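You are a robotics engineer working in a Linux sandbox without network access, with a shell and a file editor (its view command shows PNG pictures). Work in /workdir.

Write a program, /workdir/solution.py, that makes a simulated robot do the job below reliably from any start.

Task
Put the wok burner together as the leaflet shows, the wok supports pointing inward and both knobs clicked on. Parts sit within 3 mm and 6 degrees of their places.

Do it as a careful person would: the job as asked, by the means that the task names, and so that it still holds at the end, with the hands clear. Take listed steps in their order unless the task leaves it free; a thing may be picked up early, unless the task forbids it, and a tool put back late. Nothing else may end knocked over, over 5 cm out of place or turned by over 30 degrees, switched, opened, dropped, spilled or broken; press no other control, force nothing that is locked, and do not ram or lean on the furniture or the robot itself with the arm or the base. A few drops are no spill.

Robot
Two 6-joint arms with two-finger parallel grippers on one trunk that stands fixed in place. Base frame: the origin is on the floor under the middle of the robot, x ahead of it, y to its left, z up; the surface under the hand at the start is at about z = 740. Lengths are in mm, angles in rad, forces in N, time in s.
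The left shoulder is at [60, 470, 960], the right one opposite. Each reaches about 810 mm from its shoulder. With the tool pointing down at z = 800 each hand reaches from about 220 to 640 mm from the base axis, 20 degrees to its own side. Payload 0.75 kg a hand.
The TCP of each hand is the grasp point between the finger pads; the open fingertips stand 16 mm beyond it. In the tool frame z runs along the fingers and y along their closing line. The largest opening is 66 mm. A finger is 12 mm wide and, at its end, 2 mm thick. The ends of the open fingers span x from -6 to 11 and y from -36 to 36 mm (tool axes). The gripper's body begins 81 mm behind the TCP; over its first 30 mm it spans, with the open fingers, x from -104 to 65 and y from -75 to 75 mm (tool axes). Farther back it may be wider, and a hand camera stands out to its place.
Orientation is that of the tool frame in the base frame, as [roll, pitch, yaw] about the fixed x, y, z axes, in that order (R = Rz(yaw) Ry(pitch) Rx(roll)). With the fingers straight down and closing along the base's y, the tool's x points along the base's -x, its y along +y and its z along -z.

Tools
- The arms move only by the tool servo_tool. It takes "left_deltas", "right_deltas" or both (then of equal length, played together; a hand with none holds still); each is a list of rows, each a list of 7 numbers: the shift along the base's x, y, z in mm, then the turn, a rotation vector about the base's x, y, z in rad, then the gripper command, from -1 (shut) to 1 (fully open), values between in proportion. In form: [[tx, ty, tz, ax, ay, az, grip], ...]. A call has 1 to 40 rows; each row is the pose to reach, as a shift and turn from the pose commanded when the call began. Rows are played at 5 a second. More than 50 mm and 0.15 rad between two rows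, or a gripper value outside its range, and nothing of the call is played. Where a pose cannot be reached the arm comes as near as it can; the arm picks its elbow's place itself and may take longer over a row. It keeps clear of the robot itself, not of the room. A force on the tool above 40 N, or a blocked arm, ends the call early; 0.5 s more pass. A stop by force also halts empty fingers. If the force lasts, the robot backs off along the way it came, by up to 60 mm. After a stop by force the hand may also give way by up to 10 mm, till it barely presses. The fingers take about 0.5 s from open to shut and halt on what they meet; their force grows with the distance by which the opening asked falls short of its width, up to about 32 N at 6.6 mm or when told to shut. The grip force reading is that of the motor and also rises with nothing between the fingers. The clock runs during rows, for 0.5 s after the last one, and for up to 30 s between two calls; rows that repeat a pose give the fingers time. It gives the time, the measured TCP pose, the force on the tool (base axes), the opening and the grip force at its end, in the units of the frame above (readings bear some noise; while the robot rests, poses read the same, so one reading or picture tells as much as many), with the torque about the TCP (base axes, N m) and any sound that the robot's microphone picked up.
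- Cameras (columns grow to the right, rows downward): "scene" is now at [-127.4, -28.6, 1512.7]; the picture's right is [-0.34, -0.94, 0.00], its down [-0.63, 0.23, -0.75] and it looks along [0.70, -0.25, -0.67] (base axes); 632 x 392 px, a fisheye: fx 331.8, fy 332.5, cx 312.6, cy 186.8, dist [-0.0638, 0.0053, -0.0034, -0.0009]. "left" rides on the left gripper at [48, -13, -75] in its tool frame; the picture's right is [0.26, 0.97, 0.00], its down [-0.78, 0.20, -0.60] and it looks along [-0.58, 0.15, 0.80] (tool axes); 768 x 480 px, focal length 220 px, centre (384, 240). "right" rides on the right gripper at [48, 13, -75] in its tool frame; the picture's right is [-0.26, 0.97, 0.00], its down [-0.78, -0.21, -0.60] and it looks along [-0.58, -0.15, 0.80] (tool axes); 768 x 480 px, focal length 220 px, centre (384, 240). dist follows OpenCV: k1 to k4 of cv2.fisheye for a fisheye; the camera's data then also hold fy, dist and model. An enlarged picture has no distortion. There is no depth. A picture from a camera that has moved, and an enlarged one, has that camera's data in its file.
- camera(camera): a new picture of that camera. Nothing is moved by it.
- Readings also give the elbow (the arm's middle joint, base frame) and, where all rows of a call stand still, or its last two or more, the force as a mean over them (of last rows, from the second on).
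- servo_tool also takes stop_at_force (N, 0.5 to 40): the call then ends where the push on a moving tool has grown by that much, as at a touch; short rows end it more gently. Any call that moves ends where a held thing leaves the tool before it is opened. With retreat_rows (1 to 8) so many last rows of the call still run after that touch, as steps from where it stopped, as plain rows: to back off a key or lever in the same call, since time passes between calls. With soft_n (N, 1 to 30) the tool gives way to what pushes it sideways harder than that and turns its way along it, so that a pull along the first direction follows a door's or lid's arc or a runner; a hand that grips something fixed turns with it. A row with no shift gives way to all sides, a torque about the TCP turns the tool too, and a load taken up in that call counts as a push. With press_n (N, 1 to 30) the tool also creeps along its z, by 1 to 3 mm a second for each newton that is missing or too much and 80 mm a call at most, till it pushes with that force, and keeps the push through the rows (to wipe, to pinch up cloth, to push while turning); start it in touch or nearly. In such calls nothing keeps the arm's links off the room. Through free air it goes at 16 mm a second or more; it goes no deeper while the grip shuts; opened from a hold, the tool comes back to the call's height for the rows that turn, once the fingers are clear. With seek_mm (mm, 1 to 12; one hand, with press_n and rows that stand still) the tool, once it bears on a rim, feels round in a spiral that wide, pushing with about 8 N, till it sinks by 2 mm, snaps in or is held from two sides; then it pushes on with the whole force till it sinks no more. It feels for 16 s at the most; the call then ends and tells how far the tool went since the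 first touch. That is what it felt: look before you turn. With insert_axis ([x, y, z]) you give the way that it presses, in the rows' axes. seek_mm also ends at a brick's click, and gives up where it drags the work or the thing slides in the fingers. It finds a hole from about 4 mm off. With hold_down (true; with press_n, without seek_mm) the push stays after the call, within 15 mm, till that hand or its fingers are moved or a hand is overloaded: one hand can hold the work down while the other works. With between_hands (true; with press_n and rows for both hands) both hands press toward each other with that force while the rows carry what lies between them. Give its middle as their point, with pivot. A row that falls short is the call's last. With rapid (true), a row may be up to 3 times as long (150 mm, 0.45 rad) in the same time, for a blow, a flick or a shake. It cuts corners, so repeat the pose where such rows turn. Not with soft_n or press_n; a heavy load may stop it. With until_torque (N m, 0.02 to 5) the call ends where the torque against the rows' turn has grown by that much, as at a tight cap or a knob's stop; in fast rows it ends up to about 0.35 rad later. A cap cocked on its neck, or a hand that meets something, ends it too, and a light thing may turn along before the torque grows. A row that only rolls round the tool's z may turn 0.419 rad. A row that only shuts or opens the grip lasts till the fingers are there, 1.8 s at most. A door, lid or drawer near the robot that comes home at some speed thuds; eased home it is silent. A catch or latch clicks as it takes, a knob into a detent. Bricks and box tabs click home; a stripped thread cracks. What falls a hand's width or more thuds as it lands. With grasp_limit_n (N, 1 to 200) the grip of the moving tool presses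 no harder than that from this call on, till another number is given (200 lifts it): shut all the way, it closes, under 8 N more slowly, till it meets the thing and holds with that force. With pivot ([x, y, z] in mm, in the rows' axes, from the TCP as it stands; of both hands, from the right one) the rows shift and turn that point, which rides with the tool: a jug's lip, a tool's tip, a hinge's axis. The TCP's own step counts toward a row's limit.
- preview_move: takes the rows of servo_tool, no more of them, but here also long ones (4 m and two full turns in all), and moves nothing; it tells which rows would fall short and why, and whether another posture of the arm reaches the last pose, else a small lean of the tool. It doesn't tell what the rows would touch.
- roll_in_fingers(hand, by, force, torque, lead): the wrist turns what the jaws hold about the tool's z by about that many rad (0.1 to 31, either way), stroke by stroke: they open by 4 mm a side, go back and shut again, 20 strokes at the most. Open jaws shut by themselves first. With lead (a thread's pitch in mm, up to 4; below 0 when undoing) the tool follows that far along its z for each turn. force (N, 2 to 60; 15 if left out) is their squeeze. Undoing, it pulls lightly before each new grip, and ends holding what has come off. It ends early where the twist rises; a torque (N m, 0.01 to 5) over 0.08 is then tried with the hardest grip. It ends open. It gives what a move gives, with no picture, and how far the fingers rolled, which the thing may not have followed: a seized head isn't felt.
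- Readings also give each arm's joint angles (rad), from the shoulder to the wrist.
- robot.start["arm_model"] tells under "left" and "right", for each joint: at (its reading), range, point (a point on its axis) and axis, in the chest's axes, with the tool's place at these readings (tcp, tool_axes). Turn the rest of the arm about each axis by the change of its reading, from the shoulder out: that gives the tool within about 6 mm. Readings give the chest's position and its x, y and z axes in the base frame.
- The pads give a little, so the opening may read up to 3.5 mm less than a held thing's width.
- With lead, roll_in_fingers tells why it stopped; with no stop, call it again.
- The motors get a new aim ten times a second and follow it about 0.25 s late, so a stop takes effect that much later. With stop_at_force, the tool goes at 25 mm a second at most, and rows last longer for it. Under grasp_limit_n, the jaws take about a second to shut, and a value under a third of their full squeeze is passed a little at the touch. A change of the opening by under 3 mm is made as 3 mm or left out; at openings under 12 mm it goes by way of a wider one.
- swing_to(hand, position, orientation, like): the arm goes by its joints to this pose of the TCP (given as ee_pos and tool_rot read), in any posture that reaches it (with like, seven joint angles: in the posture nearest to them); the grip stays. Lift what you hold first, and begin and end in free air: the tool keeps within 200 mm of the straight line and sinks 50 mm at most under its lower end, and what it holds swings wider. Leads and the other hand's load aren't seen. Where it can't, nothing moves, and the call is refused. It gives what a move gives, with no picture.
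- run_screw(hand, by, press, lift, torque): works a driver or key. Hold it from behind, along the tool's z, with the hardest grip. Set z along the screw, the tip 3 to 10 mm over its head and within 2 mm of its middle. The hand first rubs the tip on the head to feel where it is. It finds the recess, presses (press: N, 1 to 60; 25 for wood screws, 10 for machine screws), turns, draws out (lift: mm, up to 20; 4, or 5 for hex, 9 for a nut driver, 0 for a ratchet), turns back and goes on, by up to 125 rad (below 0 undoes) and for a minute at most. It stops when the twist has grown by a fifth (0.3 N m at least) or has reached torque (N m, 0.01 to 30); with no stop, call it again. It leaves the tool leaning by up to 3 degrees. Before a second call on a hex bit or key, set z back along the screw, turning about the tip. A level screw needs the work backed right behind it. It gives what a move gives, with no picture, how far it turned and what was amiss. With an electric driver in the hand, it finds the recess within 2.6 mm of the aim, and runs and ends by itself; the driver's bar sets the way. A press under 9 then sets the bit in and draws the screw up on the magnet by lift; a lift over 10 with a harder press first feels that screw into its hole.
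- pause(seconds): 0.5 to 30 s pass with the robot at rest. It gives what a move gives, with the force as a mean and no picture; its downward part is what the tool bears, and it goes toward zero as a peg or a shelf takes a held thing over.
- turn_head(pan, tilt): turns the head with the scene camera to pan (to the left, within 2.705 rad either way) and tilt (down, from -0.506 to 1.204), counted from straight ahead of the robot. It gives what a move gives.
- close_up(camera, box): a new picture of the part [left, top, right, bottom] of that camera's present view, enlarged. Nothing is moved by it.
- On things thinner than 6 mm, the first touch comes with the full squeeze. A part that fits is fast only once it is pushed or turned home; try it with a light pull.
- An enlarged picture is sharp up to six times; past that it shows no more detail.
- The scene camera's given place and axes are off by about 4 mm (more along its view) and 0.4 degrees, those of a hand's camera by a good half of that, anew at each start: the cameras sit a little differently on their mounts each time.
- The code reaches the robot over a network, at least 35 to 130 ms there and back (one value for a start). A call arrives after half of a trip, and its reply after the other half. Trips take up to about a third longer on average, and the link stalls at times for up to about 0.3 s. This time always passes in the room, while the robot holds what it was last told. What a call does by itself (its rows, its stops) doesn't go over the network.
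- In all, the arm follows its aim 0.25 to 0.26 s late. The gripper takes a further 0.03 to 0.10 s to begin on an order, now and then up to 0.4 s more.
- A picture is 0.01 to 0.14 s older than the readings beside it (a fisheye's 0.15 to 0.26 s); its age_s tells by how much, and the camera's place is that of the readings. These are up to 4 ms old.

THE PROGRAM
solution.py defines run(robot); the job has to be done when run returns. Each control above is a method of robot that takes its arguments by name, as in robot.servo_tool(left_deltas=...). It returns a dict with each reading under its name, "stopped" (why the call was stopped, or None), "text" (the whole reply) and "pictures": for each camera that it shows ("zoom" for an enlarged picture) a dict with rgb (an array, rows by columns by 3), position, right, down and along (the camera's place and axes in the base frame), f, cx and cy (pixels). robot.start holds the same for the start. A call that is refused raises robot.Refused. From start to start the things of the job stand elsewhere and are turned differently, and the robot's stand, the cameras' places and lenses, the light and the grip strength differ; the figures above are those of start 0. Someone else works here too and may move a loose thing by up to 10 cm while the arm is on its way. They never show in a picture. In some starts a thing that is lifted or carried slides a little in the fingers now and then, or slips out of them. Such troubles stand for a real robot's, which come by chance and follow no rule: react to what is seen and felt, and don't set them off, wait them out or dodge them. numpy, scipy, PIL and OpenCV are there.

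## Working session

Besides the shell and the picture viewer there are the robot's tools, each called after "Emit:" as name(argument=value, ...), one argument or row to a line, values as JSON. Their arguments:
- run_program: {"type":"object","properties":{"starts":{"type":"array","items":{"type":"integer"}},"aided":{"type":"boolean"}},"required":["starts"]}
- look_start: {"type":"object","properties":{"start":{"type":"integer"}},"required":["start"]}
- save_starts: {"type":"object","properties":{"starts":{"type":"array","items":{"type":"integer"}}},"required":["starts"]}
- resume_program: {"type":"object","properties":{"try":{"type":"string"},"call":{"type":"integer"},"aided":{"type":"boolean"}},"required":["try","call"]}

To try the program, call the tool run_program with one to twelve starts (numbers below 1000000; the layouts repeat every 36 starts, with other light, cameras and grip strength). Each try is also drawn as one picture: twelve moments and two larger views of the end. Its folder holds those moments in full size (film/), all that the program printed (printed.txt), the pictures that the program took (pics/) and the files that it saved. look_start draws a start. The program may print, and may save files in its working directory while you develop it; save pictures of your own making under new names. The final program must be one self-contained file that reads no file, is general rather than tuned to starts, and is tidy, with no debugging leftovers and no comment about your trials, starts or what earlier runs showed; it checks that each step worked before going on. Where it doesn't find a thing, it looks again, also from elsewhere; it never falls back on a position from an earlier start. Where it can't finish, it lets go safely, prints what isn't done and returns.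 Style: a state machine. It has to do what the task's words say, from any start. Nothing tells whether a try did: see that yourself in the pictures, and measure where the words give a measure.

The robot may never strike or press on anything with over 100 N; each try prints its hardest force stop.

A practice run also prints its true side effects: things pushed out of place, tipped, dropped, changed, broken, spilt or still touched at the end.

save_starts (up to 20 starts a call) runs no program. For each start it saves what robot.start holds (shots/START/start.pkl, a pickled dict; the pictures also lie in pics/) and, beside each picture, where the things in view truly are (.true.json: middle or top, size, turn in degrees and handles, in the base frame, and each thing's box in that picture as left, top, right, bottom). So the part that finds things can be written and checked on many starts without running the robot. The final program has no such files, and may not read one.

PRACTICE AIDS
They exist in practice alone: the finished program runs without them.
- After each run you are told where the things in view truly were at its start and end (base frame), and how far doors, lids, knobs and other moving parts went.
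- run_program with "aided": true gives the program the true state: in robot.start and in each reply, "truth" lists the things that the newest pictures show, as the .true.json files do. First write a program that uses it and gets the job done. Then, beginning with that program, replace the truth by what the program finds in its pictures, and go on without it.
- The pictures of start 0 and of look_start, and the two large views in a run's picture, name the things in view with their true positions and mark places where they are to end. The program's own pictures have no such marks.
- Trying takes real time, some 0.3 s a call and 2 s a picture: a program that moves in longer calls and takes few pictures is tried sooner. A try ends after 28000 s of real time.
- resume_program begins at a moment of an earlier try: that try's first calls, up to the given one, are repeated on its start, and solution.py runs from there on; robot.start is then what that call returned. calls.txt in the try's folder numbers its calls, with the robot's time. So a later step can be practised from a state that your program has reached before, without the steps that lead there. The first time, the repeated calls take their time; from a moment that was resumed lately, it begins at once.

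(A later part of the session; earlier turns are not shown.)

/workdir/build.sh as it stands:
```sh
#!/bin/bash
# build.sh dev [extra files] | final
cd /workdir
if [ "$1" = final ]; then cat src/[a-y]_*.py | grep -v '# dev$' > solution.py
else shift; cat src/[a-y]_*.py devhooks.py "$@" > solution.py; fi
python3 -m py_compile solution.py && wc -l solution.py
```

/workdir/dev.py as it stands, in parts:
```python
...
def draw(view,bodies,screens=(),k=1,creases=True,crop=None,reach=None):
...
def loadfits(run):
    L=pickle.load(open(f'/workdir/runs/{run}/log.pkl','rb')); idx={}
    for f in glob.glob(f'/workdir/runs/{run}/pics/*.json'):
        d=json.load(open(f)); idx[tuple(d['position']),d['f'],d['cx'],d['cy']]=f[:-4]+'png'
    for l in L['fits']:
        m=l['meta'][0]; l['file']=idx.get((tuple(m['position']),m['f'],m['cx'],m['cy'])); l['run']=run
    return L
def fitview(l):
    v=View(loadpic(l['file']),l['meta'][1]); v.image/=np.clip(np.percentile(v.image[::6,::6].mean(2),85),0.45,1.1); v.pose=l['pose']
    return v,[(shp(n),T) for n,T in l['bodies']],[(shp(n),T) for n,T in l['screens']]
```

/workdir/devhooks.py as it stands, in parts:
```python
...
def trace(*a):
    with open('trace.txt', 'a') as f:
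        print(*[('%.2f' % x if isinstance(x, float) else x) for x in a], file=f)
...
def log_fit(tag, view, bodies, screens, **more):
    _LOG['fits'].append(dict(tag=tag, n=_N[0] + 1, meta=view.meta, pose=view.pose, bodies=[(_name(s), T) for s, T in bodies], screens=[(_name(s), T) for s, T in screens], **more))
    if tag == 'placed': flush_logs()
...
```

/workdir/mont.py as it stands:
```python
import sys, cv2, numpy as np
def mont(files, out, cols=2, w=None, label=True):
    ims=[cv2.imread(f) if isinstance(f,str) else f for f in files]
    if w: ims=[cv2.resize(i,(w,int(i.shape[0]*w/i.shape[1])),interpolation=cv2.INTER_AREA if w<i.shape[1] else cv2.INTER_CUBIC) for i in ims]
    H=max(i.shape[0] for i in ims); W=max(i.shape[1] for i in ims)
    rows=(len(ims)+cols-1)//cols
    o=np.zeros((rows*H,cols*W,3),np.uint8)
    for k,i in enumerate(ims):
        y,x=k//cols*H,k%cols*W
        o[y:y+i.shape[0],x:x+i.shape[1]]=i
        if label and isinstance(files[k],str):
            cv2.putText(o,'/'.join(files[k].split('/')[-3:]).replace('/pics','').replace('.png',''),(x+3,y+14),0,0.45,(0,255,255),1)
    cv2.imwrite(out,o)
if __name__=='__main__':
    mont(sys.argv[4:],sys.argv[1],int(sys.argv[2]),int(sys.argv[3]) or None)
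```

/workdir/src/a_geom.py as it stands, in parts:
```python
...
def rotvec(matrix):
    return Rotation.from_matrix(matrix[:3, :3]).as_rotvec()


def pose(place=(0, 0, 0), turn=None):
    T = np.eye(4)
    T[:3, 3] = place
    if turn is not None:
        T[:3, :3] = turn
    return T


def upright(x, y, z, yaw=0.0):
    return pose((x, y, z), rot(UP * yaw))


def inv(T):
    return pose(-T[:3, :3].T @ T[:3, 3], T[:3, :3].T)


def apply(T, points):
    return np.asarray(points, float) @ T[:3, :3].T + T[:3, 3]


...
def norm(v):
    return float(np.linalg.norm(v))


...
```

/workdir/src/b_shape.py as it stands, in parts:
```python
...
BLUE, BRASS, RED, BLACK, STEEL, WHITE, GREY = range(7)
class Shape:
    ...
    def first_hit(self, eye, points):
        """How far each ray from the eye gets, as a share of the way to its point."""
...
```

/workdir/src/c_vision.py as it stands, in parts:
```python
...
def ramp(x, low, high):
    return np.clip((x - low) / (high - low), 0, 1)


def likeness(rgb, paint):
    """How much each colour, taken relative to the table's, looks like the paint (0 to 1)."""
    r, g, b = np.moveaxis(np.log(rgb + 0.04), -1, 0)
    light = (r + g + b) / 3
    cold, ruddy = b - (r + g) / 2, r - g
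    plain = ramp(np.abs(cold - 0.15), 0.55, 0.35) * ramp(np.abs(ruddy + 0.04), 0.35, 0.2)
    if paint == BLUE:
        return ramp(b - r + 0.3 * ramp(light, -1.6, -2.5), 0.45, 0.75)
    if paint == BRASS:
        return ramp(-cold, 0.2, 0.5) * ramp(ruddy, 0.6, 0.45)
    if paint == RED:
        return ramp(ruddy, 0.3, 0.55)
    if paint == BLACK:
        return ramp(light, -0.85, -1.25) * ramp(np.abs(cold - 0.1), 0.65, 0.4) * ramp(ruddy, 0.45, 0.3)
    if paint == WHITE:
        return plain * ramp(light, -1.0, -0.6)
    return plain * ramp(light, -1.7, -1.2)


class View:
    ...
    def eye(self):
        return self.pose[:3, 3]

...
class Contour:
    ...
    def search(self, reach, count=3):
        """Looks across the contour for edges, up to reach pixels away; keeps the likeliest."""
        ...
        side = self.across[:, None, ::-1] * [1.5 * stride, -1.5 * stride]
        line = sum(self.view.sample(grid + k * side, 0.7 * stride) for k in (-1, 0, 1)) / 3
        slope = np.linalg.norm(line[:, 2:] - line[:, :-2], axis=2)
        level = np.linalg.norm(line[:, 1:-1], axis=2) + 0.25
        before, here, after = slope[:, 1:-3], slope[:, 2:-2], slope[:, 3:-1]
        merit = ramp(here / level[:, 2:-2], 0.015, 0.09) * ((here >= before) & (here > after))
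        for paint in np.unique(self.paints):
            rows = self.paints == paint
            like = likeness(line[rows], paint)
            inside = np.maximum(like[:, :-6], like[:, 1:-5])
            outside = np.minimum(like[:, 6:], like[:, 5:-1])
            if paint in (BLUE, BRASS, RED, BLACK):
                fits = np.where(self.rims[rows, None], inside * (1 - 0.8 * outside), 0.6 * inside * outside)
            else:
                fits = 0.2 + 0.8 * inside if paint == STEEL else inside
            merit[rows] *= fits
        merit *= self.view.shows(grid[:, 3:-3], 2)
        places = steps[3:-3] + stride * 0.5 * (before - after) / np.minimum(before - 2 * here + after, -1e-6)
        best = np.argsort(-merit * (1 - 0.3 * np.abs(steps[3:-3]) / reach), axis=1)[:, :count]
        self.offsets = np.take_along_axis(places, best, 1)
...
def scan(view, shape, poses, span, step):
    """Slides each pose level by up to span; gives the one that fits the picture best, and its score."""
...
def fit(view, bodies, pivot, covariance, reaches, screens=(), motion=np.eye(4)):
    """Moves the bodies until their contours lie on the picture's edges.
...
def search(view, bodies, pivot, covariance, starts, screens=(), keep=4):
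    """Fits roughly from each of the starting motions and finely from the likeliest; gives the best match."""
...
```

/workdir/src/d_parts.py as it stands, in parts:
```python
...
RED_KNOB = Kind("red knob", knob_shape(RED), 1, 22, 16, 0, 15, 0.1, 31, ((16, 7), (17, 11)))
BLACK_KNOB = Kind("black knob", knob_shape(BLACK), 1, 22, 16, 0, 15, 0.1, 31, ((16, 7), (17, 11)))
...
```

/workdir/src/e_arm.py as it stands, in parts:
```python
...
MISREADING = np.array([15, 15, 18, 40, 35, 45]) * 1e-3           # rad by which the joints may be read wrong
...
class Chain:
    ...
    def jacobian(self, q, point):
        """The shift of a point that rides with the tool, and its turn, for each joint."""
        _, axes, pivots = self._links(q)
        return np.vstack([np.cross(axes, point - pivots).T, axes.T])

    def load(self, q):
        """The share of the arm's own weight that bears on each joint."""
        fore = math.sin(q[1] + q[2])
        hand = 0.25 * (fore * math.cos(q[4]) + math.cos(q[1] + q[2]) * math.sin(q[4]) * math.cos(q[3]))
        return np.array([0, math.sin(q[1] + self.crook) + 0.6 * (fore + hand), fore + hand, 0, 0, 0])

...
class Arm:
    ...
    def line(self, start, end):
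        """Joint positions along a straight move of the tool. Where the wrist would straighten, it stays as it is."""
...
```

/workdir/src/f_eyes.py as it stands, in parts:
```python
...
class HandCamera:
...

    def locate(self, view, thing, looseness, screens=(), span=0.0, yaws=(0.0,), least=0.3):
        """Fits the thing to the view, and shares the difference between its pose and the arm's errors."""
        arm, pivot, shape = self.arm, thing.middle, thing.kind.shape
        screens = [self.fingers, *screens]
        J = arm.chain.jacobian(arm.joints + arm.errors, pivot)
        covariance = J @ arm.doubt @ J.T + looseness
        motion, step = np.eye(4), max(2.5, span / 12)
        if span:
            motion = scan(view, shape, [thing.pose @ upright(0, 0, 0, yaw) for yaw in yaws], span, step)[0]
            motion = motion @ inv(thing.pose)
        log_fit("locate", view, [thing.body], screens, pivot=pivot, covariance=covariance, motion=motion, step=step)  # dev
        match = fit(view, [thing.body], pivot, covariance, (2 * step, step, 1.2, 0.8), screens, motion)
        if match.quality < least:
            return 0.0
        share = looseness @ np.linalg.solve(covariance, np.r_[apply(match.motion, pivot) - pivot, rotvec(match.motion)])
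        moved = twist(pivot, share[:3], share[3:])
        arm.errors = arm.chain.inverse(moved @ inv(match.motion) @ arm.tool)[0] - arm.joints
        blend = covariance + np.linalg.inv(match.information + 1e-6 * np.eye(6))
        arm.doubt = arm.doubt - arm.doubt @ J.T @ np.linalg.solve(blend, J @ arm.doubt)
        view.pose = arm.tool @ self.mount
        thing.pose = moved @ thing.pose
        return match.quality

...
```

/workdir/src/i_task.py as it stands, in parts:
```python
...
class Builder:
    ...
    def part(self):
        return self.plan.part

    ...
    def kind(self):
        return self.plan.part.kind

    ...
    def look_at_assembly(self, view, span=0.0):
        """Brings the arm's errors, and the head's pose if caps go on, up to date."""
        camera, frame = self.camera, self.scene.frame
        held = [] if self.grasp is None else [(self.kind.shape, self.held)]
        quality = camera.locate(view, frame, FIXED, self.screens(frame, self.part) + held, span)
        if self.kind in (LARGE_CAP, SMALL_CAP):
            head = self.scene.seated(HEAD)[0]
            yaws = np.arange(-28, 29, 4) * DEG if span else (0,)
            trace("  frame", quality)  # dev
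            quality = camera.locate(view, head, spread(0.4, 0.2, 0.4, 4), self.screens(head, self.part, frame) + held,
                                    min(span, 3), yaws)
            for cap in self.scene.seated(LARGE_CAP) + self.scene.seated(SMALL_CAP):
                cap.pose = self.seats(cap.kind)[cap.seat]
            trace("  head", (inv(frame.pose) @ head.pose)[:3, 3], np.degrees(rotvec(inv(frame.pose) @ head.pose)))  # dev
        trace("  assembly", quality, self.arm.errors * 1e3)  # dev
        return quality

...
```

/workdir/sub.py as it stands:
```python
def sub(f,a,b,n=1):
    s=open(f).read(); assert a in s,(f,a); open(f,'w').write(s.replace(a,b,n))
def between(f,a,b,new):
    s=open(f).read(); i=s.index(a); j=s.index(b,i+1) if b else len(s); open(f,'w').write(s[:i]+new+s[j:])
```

```bash
cd /workdir; cat > t9.py <<'E'
from dev import *
L=loadfits('012_start8')['fits']
ims=[]
for l in L:
    if l['tag']=='locate' and l['bodies'][0][0]=='frame' and 88<=l['n']<=92 and l['file']:
        v,b,s=fitview(l); st=l['step']
        m=fit(v,b,l['pivot'],l['covariance'],(2*st,st,1.2,0.8),s,l['motion'])
        print(l['n'],l['file'][-14:],round(m.quality,2),m.count,l['motion'][:3,3],apply(m.motion,l['pivot'])-l['pivot'],np.degrees(rotvec(m.motion)))
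        ims.append(draw(v,[(b[0][0],m.motion@b[0][1])],s,reach=4))
cv2.imwrite('v/a.png',np.vstack([np.hstack(ims[:2]),np.hstack(ims[2:4])]))
E
python3 t9.py
```

```text
90 /308_right.png 0.29 89 [-2.5  0.   0. ] [-1.74 -0.78 -2.6 ] [-0.09  0.55 -0.21]
91 s/309_zoom.png 0.22 92 [0. 0. 0.] [ 0.31 -0.7  -1.2 ] [-0.22 -0.17  0.29]
92 s/311_zoom.png 0.3 64 [0. 0. 0.] [1.93 0.17 2.56] [ 0.17 -0.48  0.38]Traceback (most recent call last):
  File "/workdir/t9.py", line 10, in <module>
    cv2.imwrite('v/a.png',np.vstack([np.hstack(ims[:2]),np.hstack(ims[2:4])]))
                          ~~~~~~~~~^^^^^^^^^^^^^^^^^^^^^^^^^^^^^^^^^^^^^^^^^^
    return _nx.concatenate(arrs, 0, dtype=dtype, casting=casting)
           ~~~~~~~~~~~~~~~^^^^^^^^^^^^^^^^^^^^^^^^^^^^^^^^^^^^^^^
ValueError: all the input array dimensions except for the concatenation axis must match exactly, but along dimension 1, the array at index 0 has size 1536 and the array at index 1 has size 768
```

View /workdir/v/a.png

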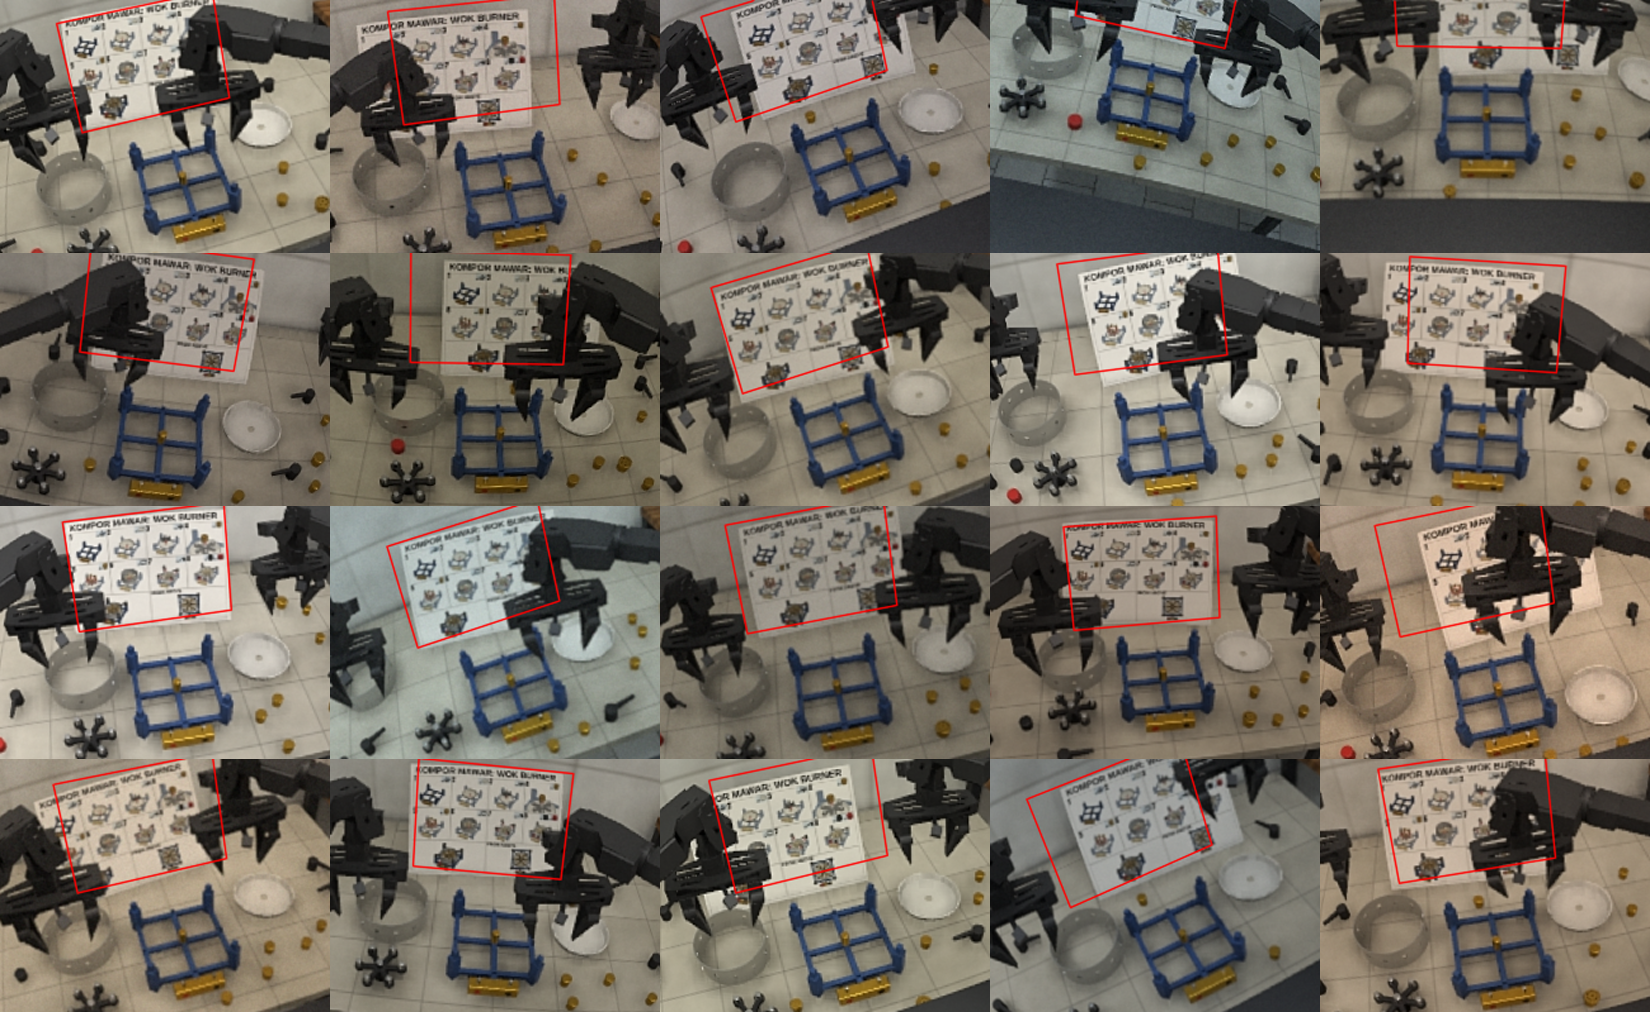

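```bash
cd /workdir; sed -i 's/^cv2.imwrite.*/cv2.imwrite("v\/a.png",np.hstack(ims[:2]))/' t9.py; python3 t9.py
```

```text
90 /308_right.png 0.29 89 [-2.5  0.   0. ] [-1.74 -0.78 -2.6 ] [-0.09  0.55 -0.21]
91 s/309_zoom.png 0.22 92 [0. 0. 0.] [ 0.31 -0.7  -1.2 ] [-0.22 -0.17  0.29]
92 s/311_zoom.png 0.3 64 [0. 0. 0.] [1.93 0.17 2.56] [ 0.17 -0.48  0.38]
```

View /workdir/v/a.png

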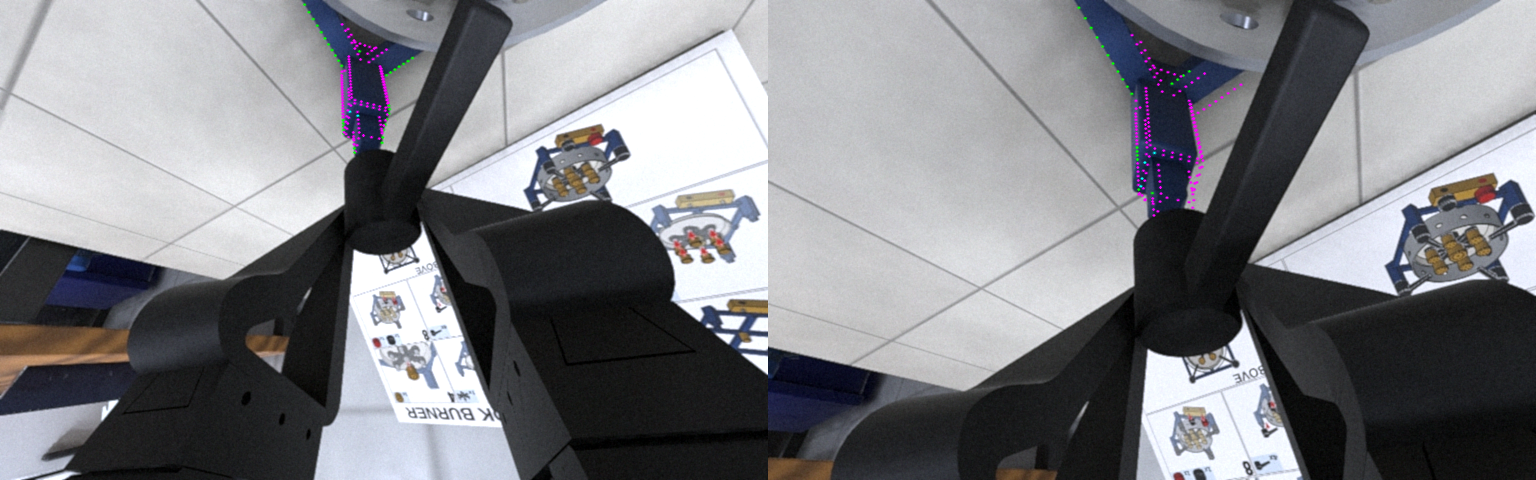

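```bash
cd /workdir; cat > t9.py <<'E'
from dev import *
out={}
for run in ('011_start4','011_start8','012_start4','012_start8','012_start9'):
  for k,l in enumerate(loadfits(run)['fits']):
    if l['tag']=='locate' and l['bodies'][0][0]=='frame' and l['file'] and (k%3==0 or l['n']>75):
        v,b,s=fitview(l); st=l['step']
        m=fit(v,b,l['pivot'],l['covariance'],(2*st,st,1.2,0.8),s,l['motion'])
        p=v.eye+v.pose[:3,2]*120
        out[run,k,l['n']]=(m.quality,apply(m.motion,p)-p)
pickle.dump(out,open(sys.argv[1],'wb'))
E
python3 t9.py /tmp/a.pkl &
sleep 8
python3 - <<'E'
from sub import *
sub('src/c_vision.py','''            like = likeness(line[rows], paint)
''','''            like = likeness(line[rows], paint)
            if paint == BLUE:
                like = np.maximum(like, 0.85 * likeness(line[rows], BLACK))
''')
E
python3 t9.py /tmp/b.pkl; wait
python3 - <<'E'
import pickle,numpy as np
np.set_printoptions(precision=2,suppress=True,linewidth=200)
a,b=(pickle.load(open(f'/tmp/{x}.pkl','rb')) for x in 'ab')
qa=np.array([a[k][0] for k in a]); qb=np.array([b[k][0] for k in a]); d=np.array([np.linalg.norm(a[k][1]-b[k][1]) for k in a])
print(len(qa),np.percentile(qa,(1,5,25,50,75)),np.percentile(qb,(1,5,25,50,75)),np.percentile(d,(50,90,99)))
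for k in a:
    if b[k][0]<0.5 or np.linalg.norm(a[k][1]-b[k][1])>1: print(k,'%.2f %.2f'%(a[k][0],b[k][0]),a[k][1],b[k][1])
E
```

```text
Traceback (most recent call last):
  File "/workdir/t9.py", line 4, in <module>
    for k,l in enumerate(loadfits(run)['fits']):
                         ~~~~~~~~^^^^^
  File "/workdir/dev.py", line 46, in loadfits
    for l in L['fits']:
             ~^^^^^^^^
TypeError: list indices must be integers or slices, not str
Traceback (most recent call last):
  File "/workdir/t9.py", line 4, in <module>
    for k,l in enumerate(loadfits(run)['fits']):
                         ~~~~~~~~^^^^^
  File "/workdir/dev.py", line 46, in loadfits
    for l in L['fits']:
             ~^^^^^^^^
TypeError: list indices must be integers or slices, not str
Traceback (most recent call last):
  File "<stdin>", line 3, in <module>
  File "<stdin>", line 3, in <genexpr>
FileNotFoundError: [Errno 2] No such file or directory: '/tmp/a.pkl'
```

```bash
cd /workdir; sed -i "s/'011_start4','011_start8',//" t9.py; sed -i 's/k%3==0/k%2==0/' t9.py
cp src/c_vision.py /tmp/c_new.py; sed -i 's/like = np.maximum(like, 0.85 \* /like = np.maximum(like, 0.0 * /' src/c_vision.py
python3 t9.py /tmp/a.pkl &
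sleep 8; cp /tmp/c_new.py src/c_vision.py
python3 t9.py /tmp/b.pkl; wait
cat > cmp.py <<'E'
import pickle,numpy as np
np.set_printoptions(precision=2,suppress=True,linewidth=200)
a,b=(pickle.load(open(f'/tmp/{x}.pkl','rb')) for x in 'ab')
qa=np.array([a[k][0] for k in a]); qb=np.array([b[k][0] for k in a]); d=np.array([np.linalg.norm(a[k][1]-b[k][1]) for k in a])
print(len(qa),np.percentile(qa,(1,5,25,50,75)),np.percentile(qb,(1,5,25,50,75)),np.percentile(d,(50,90,99)))
for k in a:
    if b[k][0]<0.5 or np.linalg.norm(a[k][1]-b[k][1])>1: print(k,'%.2f %.2f'%(a[k][0],b[k][0]),a[k][1],b[k][1])
E
python3 cmp.py
```

```text
154 [0.18 0.24 0.35 0.55 0.65] [0.24 0.3  0.43 0.56 0.66] [ 0.04  0.72 13.16]
('012_start4', 18, 12) 0.35 0.37 [0.19 0.13 0.02] [0.19 0.1  0.04]
('012_start4', 32, 20) 0.45 0.49 [-0.01 -0.03  0.15] [-0.02 -0.05  0.14]
('012_start8', 20, 13) 0.36 0.36 [-0.58  0.32  0.09] [-0.58  0.32  0.08]
('012_start8', 34, 21) 0.46 0.49 [ 0.06 -0.09  0.19] [ 0.04 -0.13  0.17]
('012_start8', 169, 78) 0.23 0.38 [ 0.26 -0.07  0.27] [ 0.32 -0.05  0.29]
('012_start8', 182, 86) 0.36 0.39 [ 0.02 -0.51 -0.1 ] [-0.08 -0.9  -0.48]
('012_start8', 183, 86) 0.38 0.39 [-0.08 -0.29 -0.42] [-0.13 -0.36 -0.2 ]
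('012_start8', 188, 90) 0.29 0.43 [-1.36 -1.09 -3.55] [-1.67 -0.82 -2.91]
('012_start8', 189, 91) 0.22 0.43 [ 0.59  0.2  -0.46] [-1.85 -0.84 -2.27]
('012_start8', 191, 92) 0.30 0.32 [2.1  0.76 3.22] [ 1.77 -2.03 -4.19]
('012_start8', 193, 93) 0.19 0.22 [-0.43 -0.46 -0.13] [-0.34 -0.55 -0.34]
('012_start8', 195, 94) 0.28 0.31 [-0.61 -0.14 -1.82] [-0.43 -0.27 -2.2 ]
('012_start8', 197, 95) 0.25 0.29 [-0.51 -0.35 -2.26] [-0.49 -0.41 -2.26]
('012_start8', 199, 96) 0.27 0.35 [-0.74 -0.18 -1.84] [-0.44 -0.46 -2.41]
('012_start8', 201, 97) 0.27 0.28 [-0.64 -0.25 -1.87] [-0.42 -0.52 -2.4 ]
('012_start8', 203, 98) 0.29 0.31 [-0.22 -0.43 -2.  ] [-0.1  -0.47 -2.36]
('012_start8', 205, 99) 0.30 0.37 [-0.37 -0.05 -2.04] [-0.03 -0.3  -2.64]
('012_start8', 207, 100) 0.23 0.28 [-0.38 -0.11 -1.57] [-0.01 -0.42 -2.3 ]
('012_start8', 209, 101) 0.27 0.32 [-0.06 -0.26 -2.04] [ 0.07 -0.28 -2.17]
('012_start8', 211, 102) 0.29 0.36 [-1.06 -0.35 -2.02] [-1.28 -0.1  -1.59]
('012_start8', 213, 103) 0.27 0.34 [-1.53 -0.4  -0.76] [-1.26 -0.16 -3.1 ]
('012_start8', 215, 104) 0.25 0.32 [-0.6  -0.24  0.43] [-0.35 -0.26 -0.73]
('012_start8', 217, 105) 0.26 0.36 [-0.55 -0.31 -2.41] [ 4.77 -4.87 -3.46]
('012_start8', 219, 106) 0.22 0.48 [-1.47 -0.64 -1.68] [  3.57  -4.81 -13.03]
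('012_start8', 221, 107) 0.26 0.35 [-0.47 -0.91 -2.38] [ 1.13 -1.73 -6.72]
('012_start8', 223, 108) 0.27 0.35 [-0.18 -0.41 -2.31] [ 5.1  -5.05 -2.8 ]
('012_start8', 225, 109) 0.26 0.46 [-1.1  -0.61 -1.33] [  3.84  -4.86 -12.82]
('012_start8', 227, 110) 0.29 0.29 [-0.14 -0.63 -2.23] [-0.6  -0.78  0.36]
('012_start8', 229, 111) 0.24 0.39 [-1.27 -0.54 -1.66] [ 4.01 -5.02 -2.83]
('012_start8', 231, 112) 0.25 0.49 [-1.38 -0.45 -0.89] [  4.16  -5.25 -12.9 ]
('012_start8', 233, 113) 0.27 0.34 [ 0.46 -1.12 -3.56] [ 0.72 -1.32 -3.95]
('012_start8', 235, 114) 0.24 0.37 [-0.79 -0.14  0.63] [ 6.11 -5.87  1.25]
('012_start8', 237, 115) 0.13 0.22 [ 1.62 -3.17 -2.76] [ 1.74 -3.28 -3.09]
('012_start8', 238, 115) 0.15 0.25 [ 0.68 -2.76 -1.41] [ 0.79 -2.85 -1.54]
('012_start8', 243, 119) 0.40 0.48 [ 0.26 -0.82 -1.2 ] [ 0.28 -1.03 -1.28]
('012_start8', 244, 120) 0.42 0.47 [-0.04  0.03 -0.04] [-0.   -0.05 -0.1 ]
('012_start8', 246, 121) 0.36 0.48 [-0.04  0.02 -0.09] [-0.02 -0.12 -0.21]
('012_start8', 248, 122) 0.35 0.43 [ 0.19 -0.05  0.15] [ 0.22 -0.1   0.09]
('012_start8', 250, 123) 0.35 0.46 [-0.09 -0.14  0.16] [-0.09 -0.22  0.06]
('012_start8', 252, 124) 0.35 0.46 [ 0.12  0.07 -0.16] [ 0.12 -0.05 -0.28]
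('012_start8', 254, 125) 0.33 0.42 [ 0.02  0.3  -0.04] [ 0.02  0.15 -0.17]
('012_start8', 256, 126) 0.36 0.41 [-0.12 -0.61 -0.64] [-0.08 -0.71 -0.66]
('012_start8', 257, 126) 0.32 0.33 [-0.06 -0.19 -0.33] [-0.05 -0.19 -0.35]
('012_start8', 262, 130) 0.35 0.43 [ 1.07  3.36 -2.16] [ 1.18  3.35 -1.84]
('012_start8', 263, 131) 0.34 0.42 [ 0.12  0.   -0.01] [0.14 0.01 0.11]
('012_start8', 265, 132) 0.35 0.44 [-0.05  0.06  0.27] [0.03 0.06 0.34]
('012_start8', 267, 133) 0.37 0.45 [-0.14  0.13  0.15] [-0.07  0.15  0.24]
('012_start8', 269, 134) 0.37 0.46 [ 0.16 -0.25 -0.02] [ 0.23 -0.24  0.05]
('012_start8', 271, 135) 0.36 0.45 [0.08 0.09 0.02] [0.12 0.1  0.05]
('012_start8', 275, 137) 0.33 0.40 [ 0.45 -0.06 -0.6 ] [ 0.54 -0.02 -0.53]
('012_start8', 276, 137) 0.34 0.42 [ 0.09 -0.02  0.29] [0.24 0.03 0.46]
('012_start9', 12, 9) 0.61 0.50 [ 0.19  0.04 -0.15] [ 0.18  0.05 -0.08]
('012_start9', 20, 13) 0.35 0.35 [0.4  0.34 0.64] [0.4  0.34 0.65]
('012_start9', 185, 88) 0.42 0.43 [-0.09  0.09 -0.42] [-0.09  0.1  -0.37]
('012_start9', 186, 88) 0.27 0.29 [-0.11  0.07 -0.16] [-0.1   0.13  0.07]
('012_start9', 199, 96) 0.45 0.45 [-0.07  0.04  0.03] [-0.06  0.04  0.04]
('012_start9', 212, 104) 0.37 0.44 [0.01 0.02 0.05] [0.02 0.02 0.07]
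```

```bash
cd /workdir; python3 - <<'E'
from sub import *
between('src/c_vision.py','        keep = np.ones(len(points), bool)\n','        self.view = view','''        keep = np.ones(len(points), bool)
        for number, (shape, T) in enumerate((*screens, *bodies)):
            back = inv(T)
            hits = shape.first_hit(apply(back, eye), apply(back, probes[keep]))
            if number >= len(screens) and not shape.faint:
                rims[keep] &= np.isinf(hits)
            keep[keep] = hits > 1
''')
E
cat > t10.py <<'E'
from dev import *
ims=[]; cache={}
for a in sys.argv[1:]:
    run,k=a.split(':'); 
    if run not in cache: cache[run]=loadfits(run)['fits']
    l=cache[run][int(k)]
    v,b,s=fitview(l); st=l['step']
    m=fit(v,b,l['pivot'],l['covariance'],(2*st,st,1.2,0.8),s,l['motion'])
    print(a,round(m.quality,2),m.count)
    ims.append(draw(v,[(b[0][0],m.motion@b[0][1])],s,reach=4))
cv2.imwrite('v/a.png',np.vstack([np.hstack(ims[i:i+2]) for i in range(0,len(ims),2)]))
E
python3 t10.py 012_start8:189 012_start8:197 012_start8:257 012_start9:186 012_start9:20 012_start8:183
```

```text
012_start8:189 0.49 73
012_start8:197 0.32 65
012_start8:257 0.35 116
012_start9:186 0.29 204
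012_start9:20 0.35 438
012_start8:183 0.39 237
```

View /workdir/v/a.png

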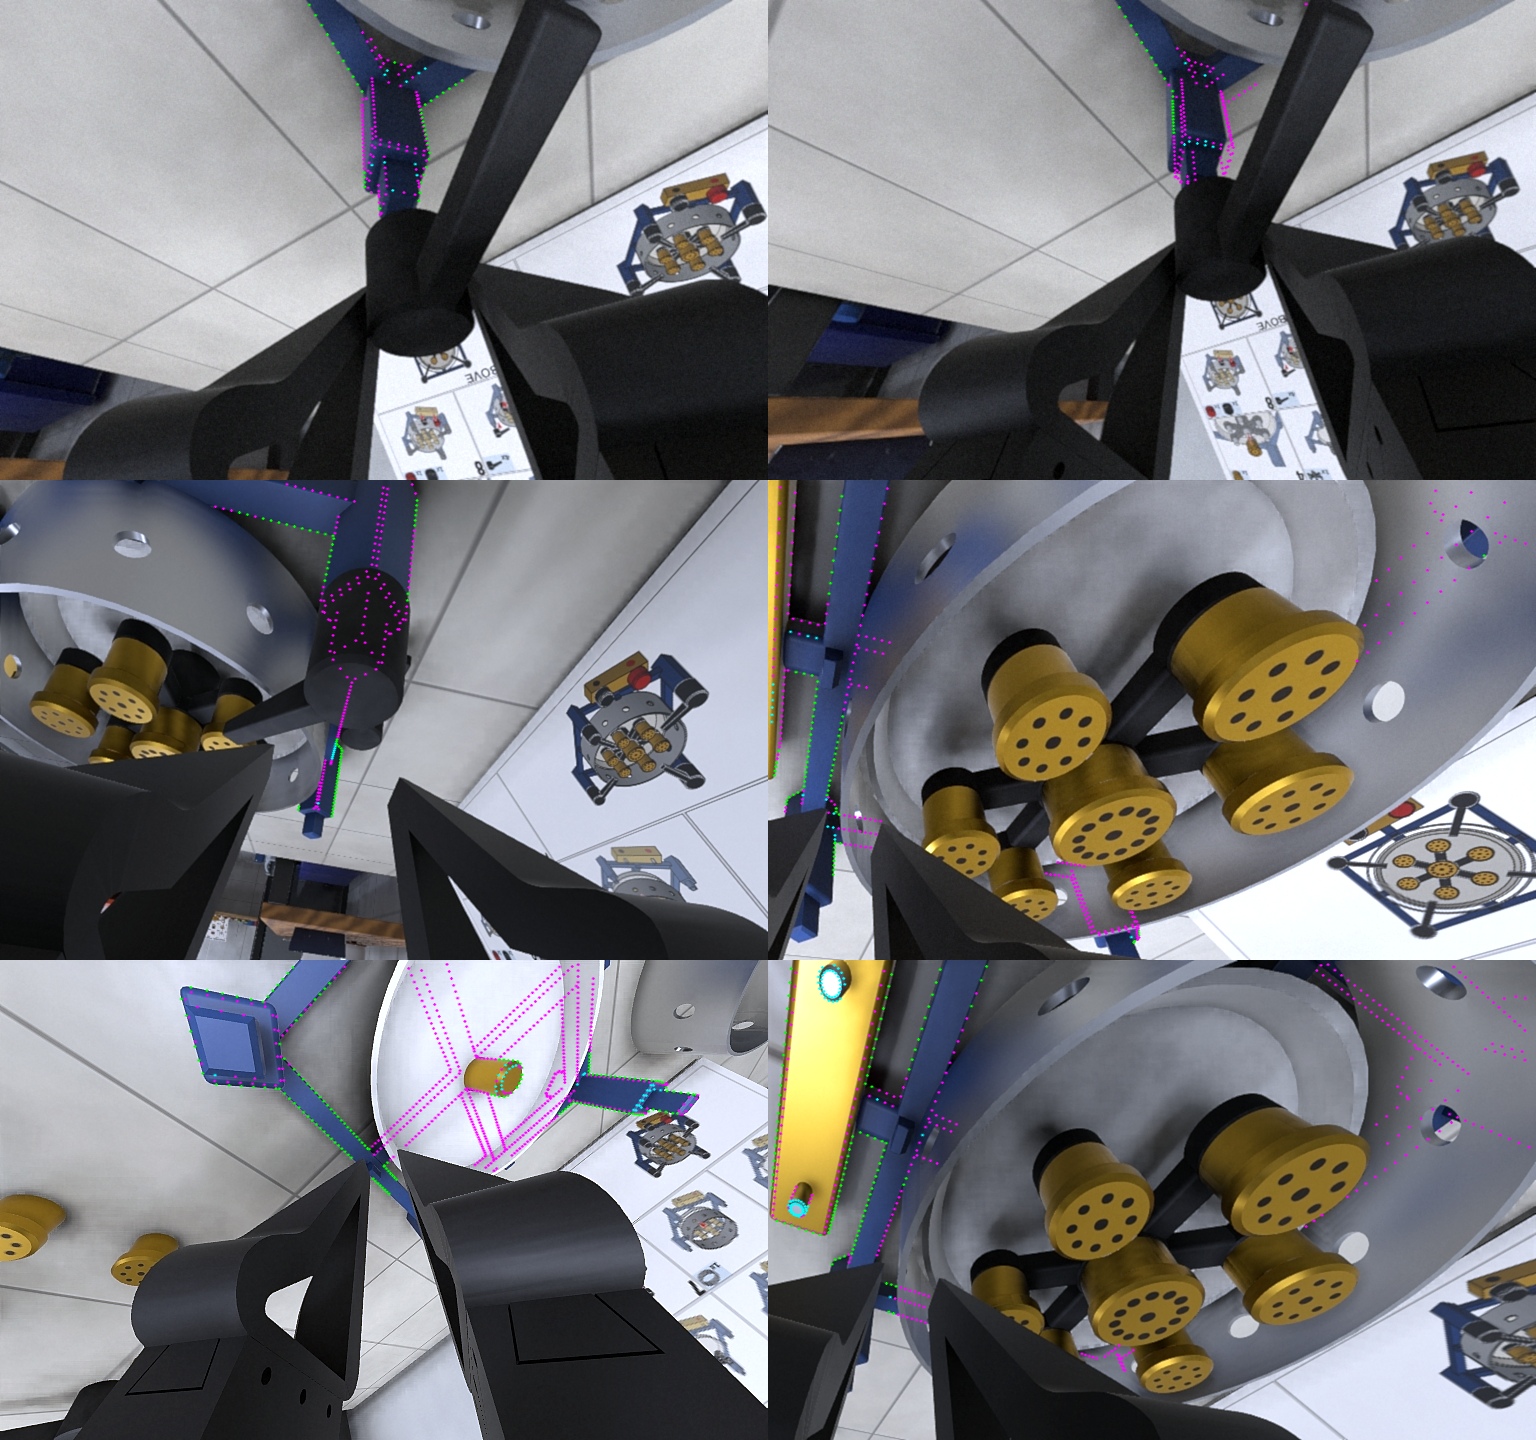

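```bash
cd /workdir; cat > t8.py <<'E'
from dev import *
L=loadfits('012_start8')['fits']
v,b,s=fitview(L[197]); im=cv2.GaussianBlur(v.image,(0,0),0.7)
for y in (110,150):
  for x in range(398,420,2):
    r,g,bb=np.log(im[y,x]+0.04); print(y,x,'b-r %.2f light %.2f  blue %.2f black %.2f'%(bb-r,(r+g+bb)/3,likeness(im[y,x],BLUE),likeness(im[y,x],BLACK)))
cv2.imwrite('v/a.png',cv2.resize(np.clip(v.image[40:210,370:490,::-1]**0.6*220,0,255).astype(np.uint8),None,fx=4,fy=4,interpolation=cv2.INTER_CUBIC))
E
python3 t8.py
```

```text
110 398 b-r 0.13 light -0.36  blue 0.00 black 0.00
110 400 b-r 0.29 light -0.53  blue 0.00 black 0.00
110 402 b-r 0.33 light -0.56  blue 0.00 black 0.00
110 404 b-r 0.37 light -0.67  blue 0.00 black 0.00
110 406 b-r 0.56 light -1.08  blue 0.36 black 0.57
110 408 b-r 0.62 light -1.33  blue 0.56 black 0.99
110 410 b-r 0.60 light -1.41  blue 0.52 black 1.00
110 412 b-r 0.58 light -1.47  blue 0.43 black 1.00
110 414 b-r 0.56 light -1.47  blue 0.36 black 1.00
110 416 b-r 0.64 light -1.55  blue 0.62 black 1.00
110 418 b-r 0.58 light -1.48  blue 0.42 black 1.00
150 398 b-r 0.08 light -0.20  blue 0.00 black 0.00
150 400 b-r 0.24 light -0.48  blue 0.00 black 0.00
150 402 b-r 0.49 light -0.78  blue 0.13 black 0.00
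150 404 b-r 0.70 light -1.03  blue 0.82 black 0.34
150 406 b-r 0.75 light -1.18  blue 0.99 black 0.51
150 408 b-r 0.74 light -1.29  blue 0.98 black 0.60
150 410 b-r 0.80 light -1.42  blue 1.00 black 0.42
150 412 b-r 0.85 light -1.50  blue 1.00 black 0.30
150 414 b-r 0.74 light -1.32  blue 0.98 black 0.55
150 416 b-r 0.62 light -1.14  blue 0.56 black 0.73
150 418 b-r 0.82 light -1.55  blue 1.00 black 0.39
```

View /workdir/v/a.png

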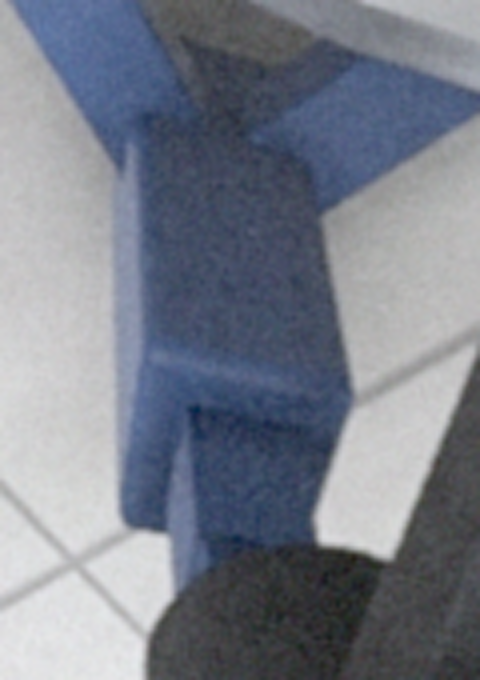

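```bash
cd /workdir; python3 - <<'E'
from sub import *
f='src/c_vision.py'
sub(f,'''            if paint == BLUE:
                like = np.maximum(like, 0.85 * likeness(line[rows], BLACK))
''','')
sub(f,'ramp(b - r + 0.3 * ramp(light, -1.6, -2.5), 0.45, 0.75)','ramp(b - r, 0.18, 0.38) * ramp(light, -0.2, -0.45)')
E
python3 t9.py /tmp/b.pkl; python3 cmp.py | cut -c1-90 | grep -v "start8', 2[0-3]"; python3 t10.py 012_start8:189 012_start8:197 012_start8:191 012_start8:188
```

```text
154 [0.18 0.24 0.35 0.55 0.65] [0.21 0.27 0.66 0.78 0.86] [0.07 0.92 6.85]
('012_start4', 18, 12) 0.35 0.43 [0.19 0.13 0.02] [0.19 0.1  0.05]
('012_start8', 88, 45) 0.48 0.46 [-0.02  0.18  0.06] [-0.03  0.18  0.06]
('012_start8', 169, 78) 0.23 0.48 [ 0.26 -0.07  0.27] [ 0.26 -0.25  0.24]
('012_start8', 182, 86) 0.36 0.44 [ 0.02 -0.51 -0.1 ] [-0.05 -0.69 -0.16]
('012_start8', 183, 86) 0.38 0.46 [-0.08 -0.29 -0.42] [-0.1  -0.34 -0.29]
('012_start8', 189, 91) 0.22 0.85 [ 0.59  0.2  -0.46] [-1.91 -1.03 -2.08]
('012_start8', 191, 92) 0.30 0.84 [2.1  0.76 3.22] [-2.04 -0.83 -1.91]
('012_start8', 193, 93) 0.19 0.20 [-0.43 -0.46 -0.13] [ 0.12 -0.64 -0.64]
('012_start8', 195, 94) 0.28 0.28 [-0.61 -0.14 -1.82] [-0.74  0.03 -1.57]
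('012_start8', 197, 95) 0.25 0.28 [-0.51 -0.35 -2.26] [-0.6  -0.46 -2.22]
('012_start8', 199, 96) 0.27 0.32 [-0.74 -0.18 -1.84] [-0.58 -0.36 -2.23]
('012_start8', 275, 137) 0.33 0.50 [ 0.45 -0.06 -0.6 ] [ 0.42 -0.06 -0.57]
('012_start8', 276, 137) 0.34 0.45 [ 0.09 -0.02  0.29] [ 0.14 -0.01  0.41]
('012_start9', 20, 13) 0.35 0.38 [0.4  0.34 0.64] [0.41 0.34 0.64]
('012_start9', 185, 88) 0.42 0.50 [-0.09  0.09 -0.42] [-0.12  0.06 -0.46]
('012_start9', 186, 88) 0.27 0.38 [-0.11  0.07 -0.16] [-0.09  0.08 -0.12]
012_start8:189 0.85 73
012_start8:197 0.28 66
012_start8:191 0.84 56
012_start8:188 0.79 73
```

View /workdir/v/a.png

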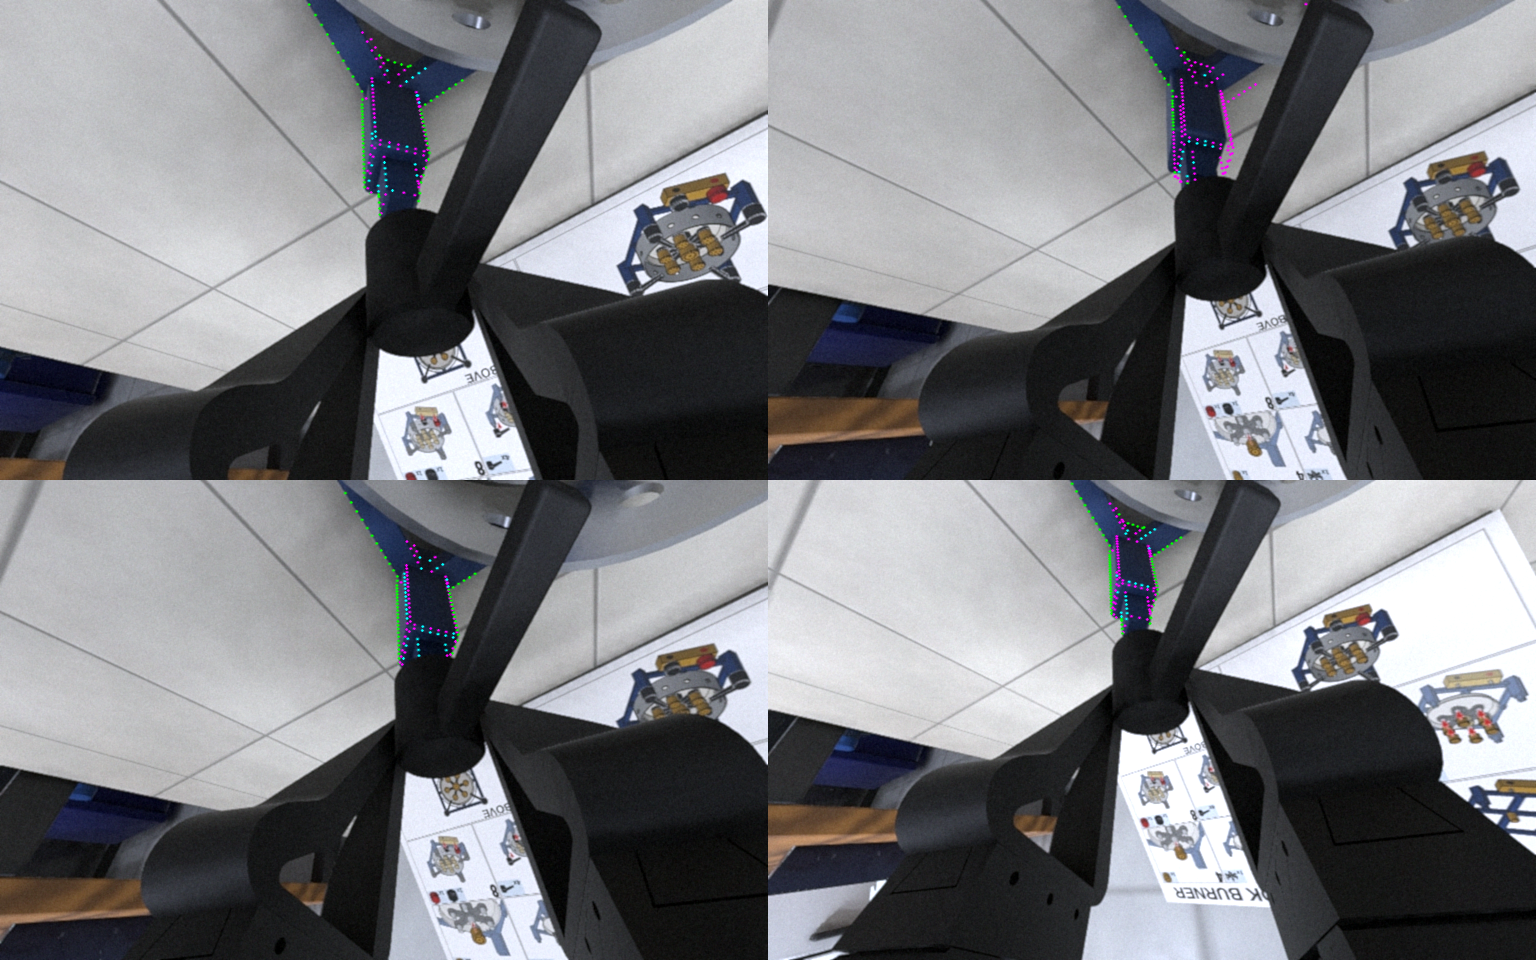

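```bash
cd /workdir; python3 - <<'E'
from sub import *
f='src/f_eyes.py'
between(f,'    def locate(self','        share = looseness','''    def locate(self, view, thing, looseness, screens=(), span=0.0, yaws=(0.0,), least=0.4):
        """Fits the thing to the view, and shares the difference between its pose and the arm's errors."""
        arm, pivot, shape = self.arm, thing.middle, thing.kind.shape
        screens = [self.fingers, *screens]
        J = arm.chain.jacobian(arm.joints + arm.errors, pivot)
        covariance = J @ arm.doubt @ J.T + looseness
        starts, step = [np.eye(4)], max(2.5, span / 12)
        if span:
            found = scan(view, shape, [thing.pose @ upright(0, 0, 0, yaw) for yaw in yaws], span, step)[0]
            starts.append(found @ inv(thing.pose))
        log_fit("locate", view, [thing.body], screens, pivot=pivot, covariance=covariance, motion=starts[-1], step=step)  # dev
        match = max((fit(view, [thing.body], pivot, covariance, (2 * step, step, 1.2, 0.8), screens, start)
                     for start in starts), key=lambda match: match.quality)
        if match.quality < 0.5:
            doubt = arm.doubt + np.diag((MISREADING / 3) ** 2)
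            wider = J @ doubt @ J.T + looseness
            starts = [pose(view.pose[:3, :2] @ offset) for offset in itertools.product((-9, -4.5, 0, 4.5, 9), repeat=2)]
            other = search(view, [thing.body], pivot, wider, starts, screens)
            trace("  searched", match.quality, other.quality)  # dev
            if other.quality > match.quality + 0.15:
                match, covariance, arm.doubt = other, wider, doubt
        if match.quality < least or match.count < 15:
            return 0.0
''')
f='src/i_task.py'
sub(f,'''        held = [] if self.grasp is None else [(self.kind.shape, self.held)]
''','''        held = [(self.kind.shape, self.part.pose if self.grasp is None else self.held)]
''')
E
cat > exp3.py <<'E'
STEPS = (RED_KNOB, BLACK_KNOB)
E
./build.sh dev truthscene.py exp3.py
```

```text
1597 solution.py
```

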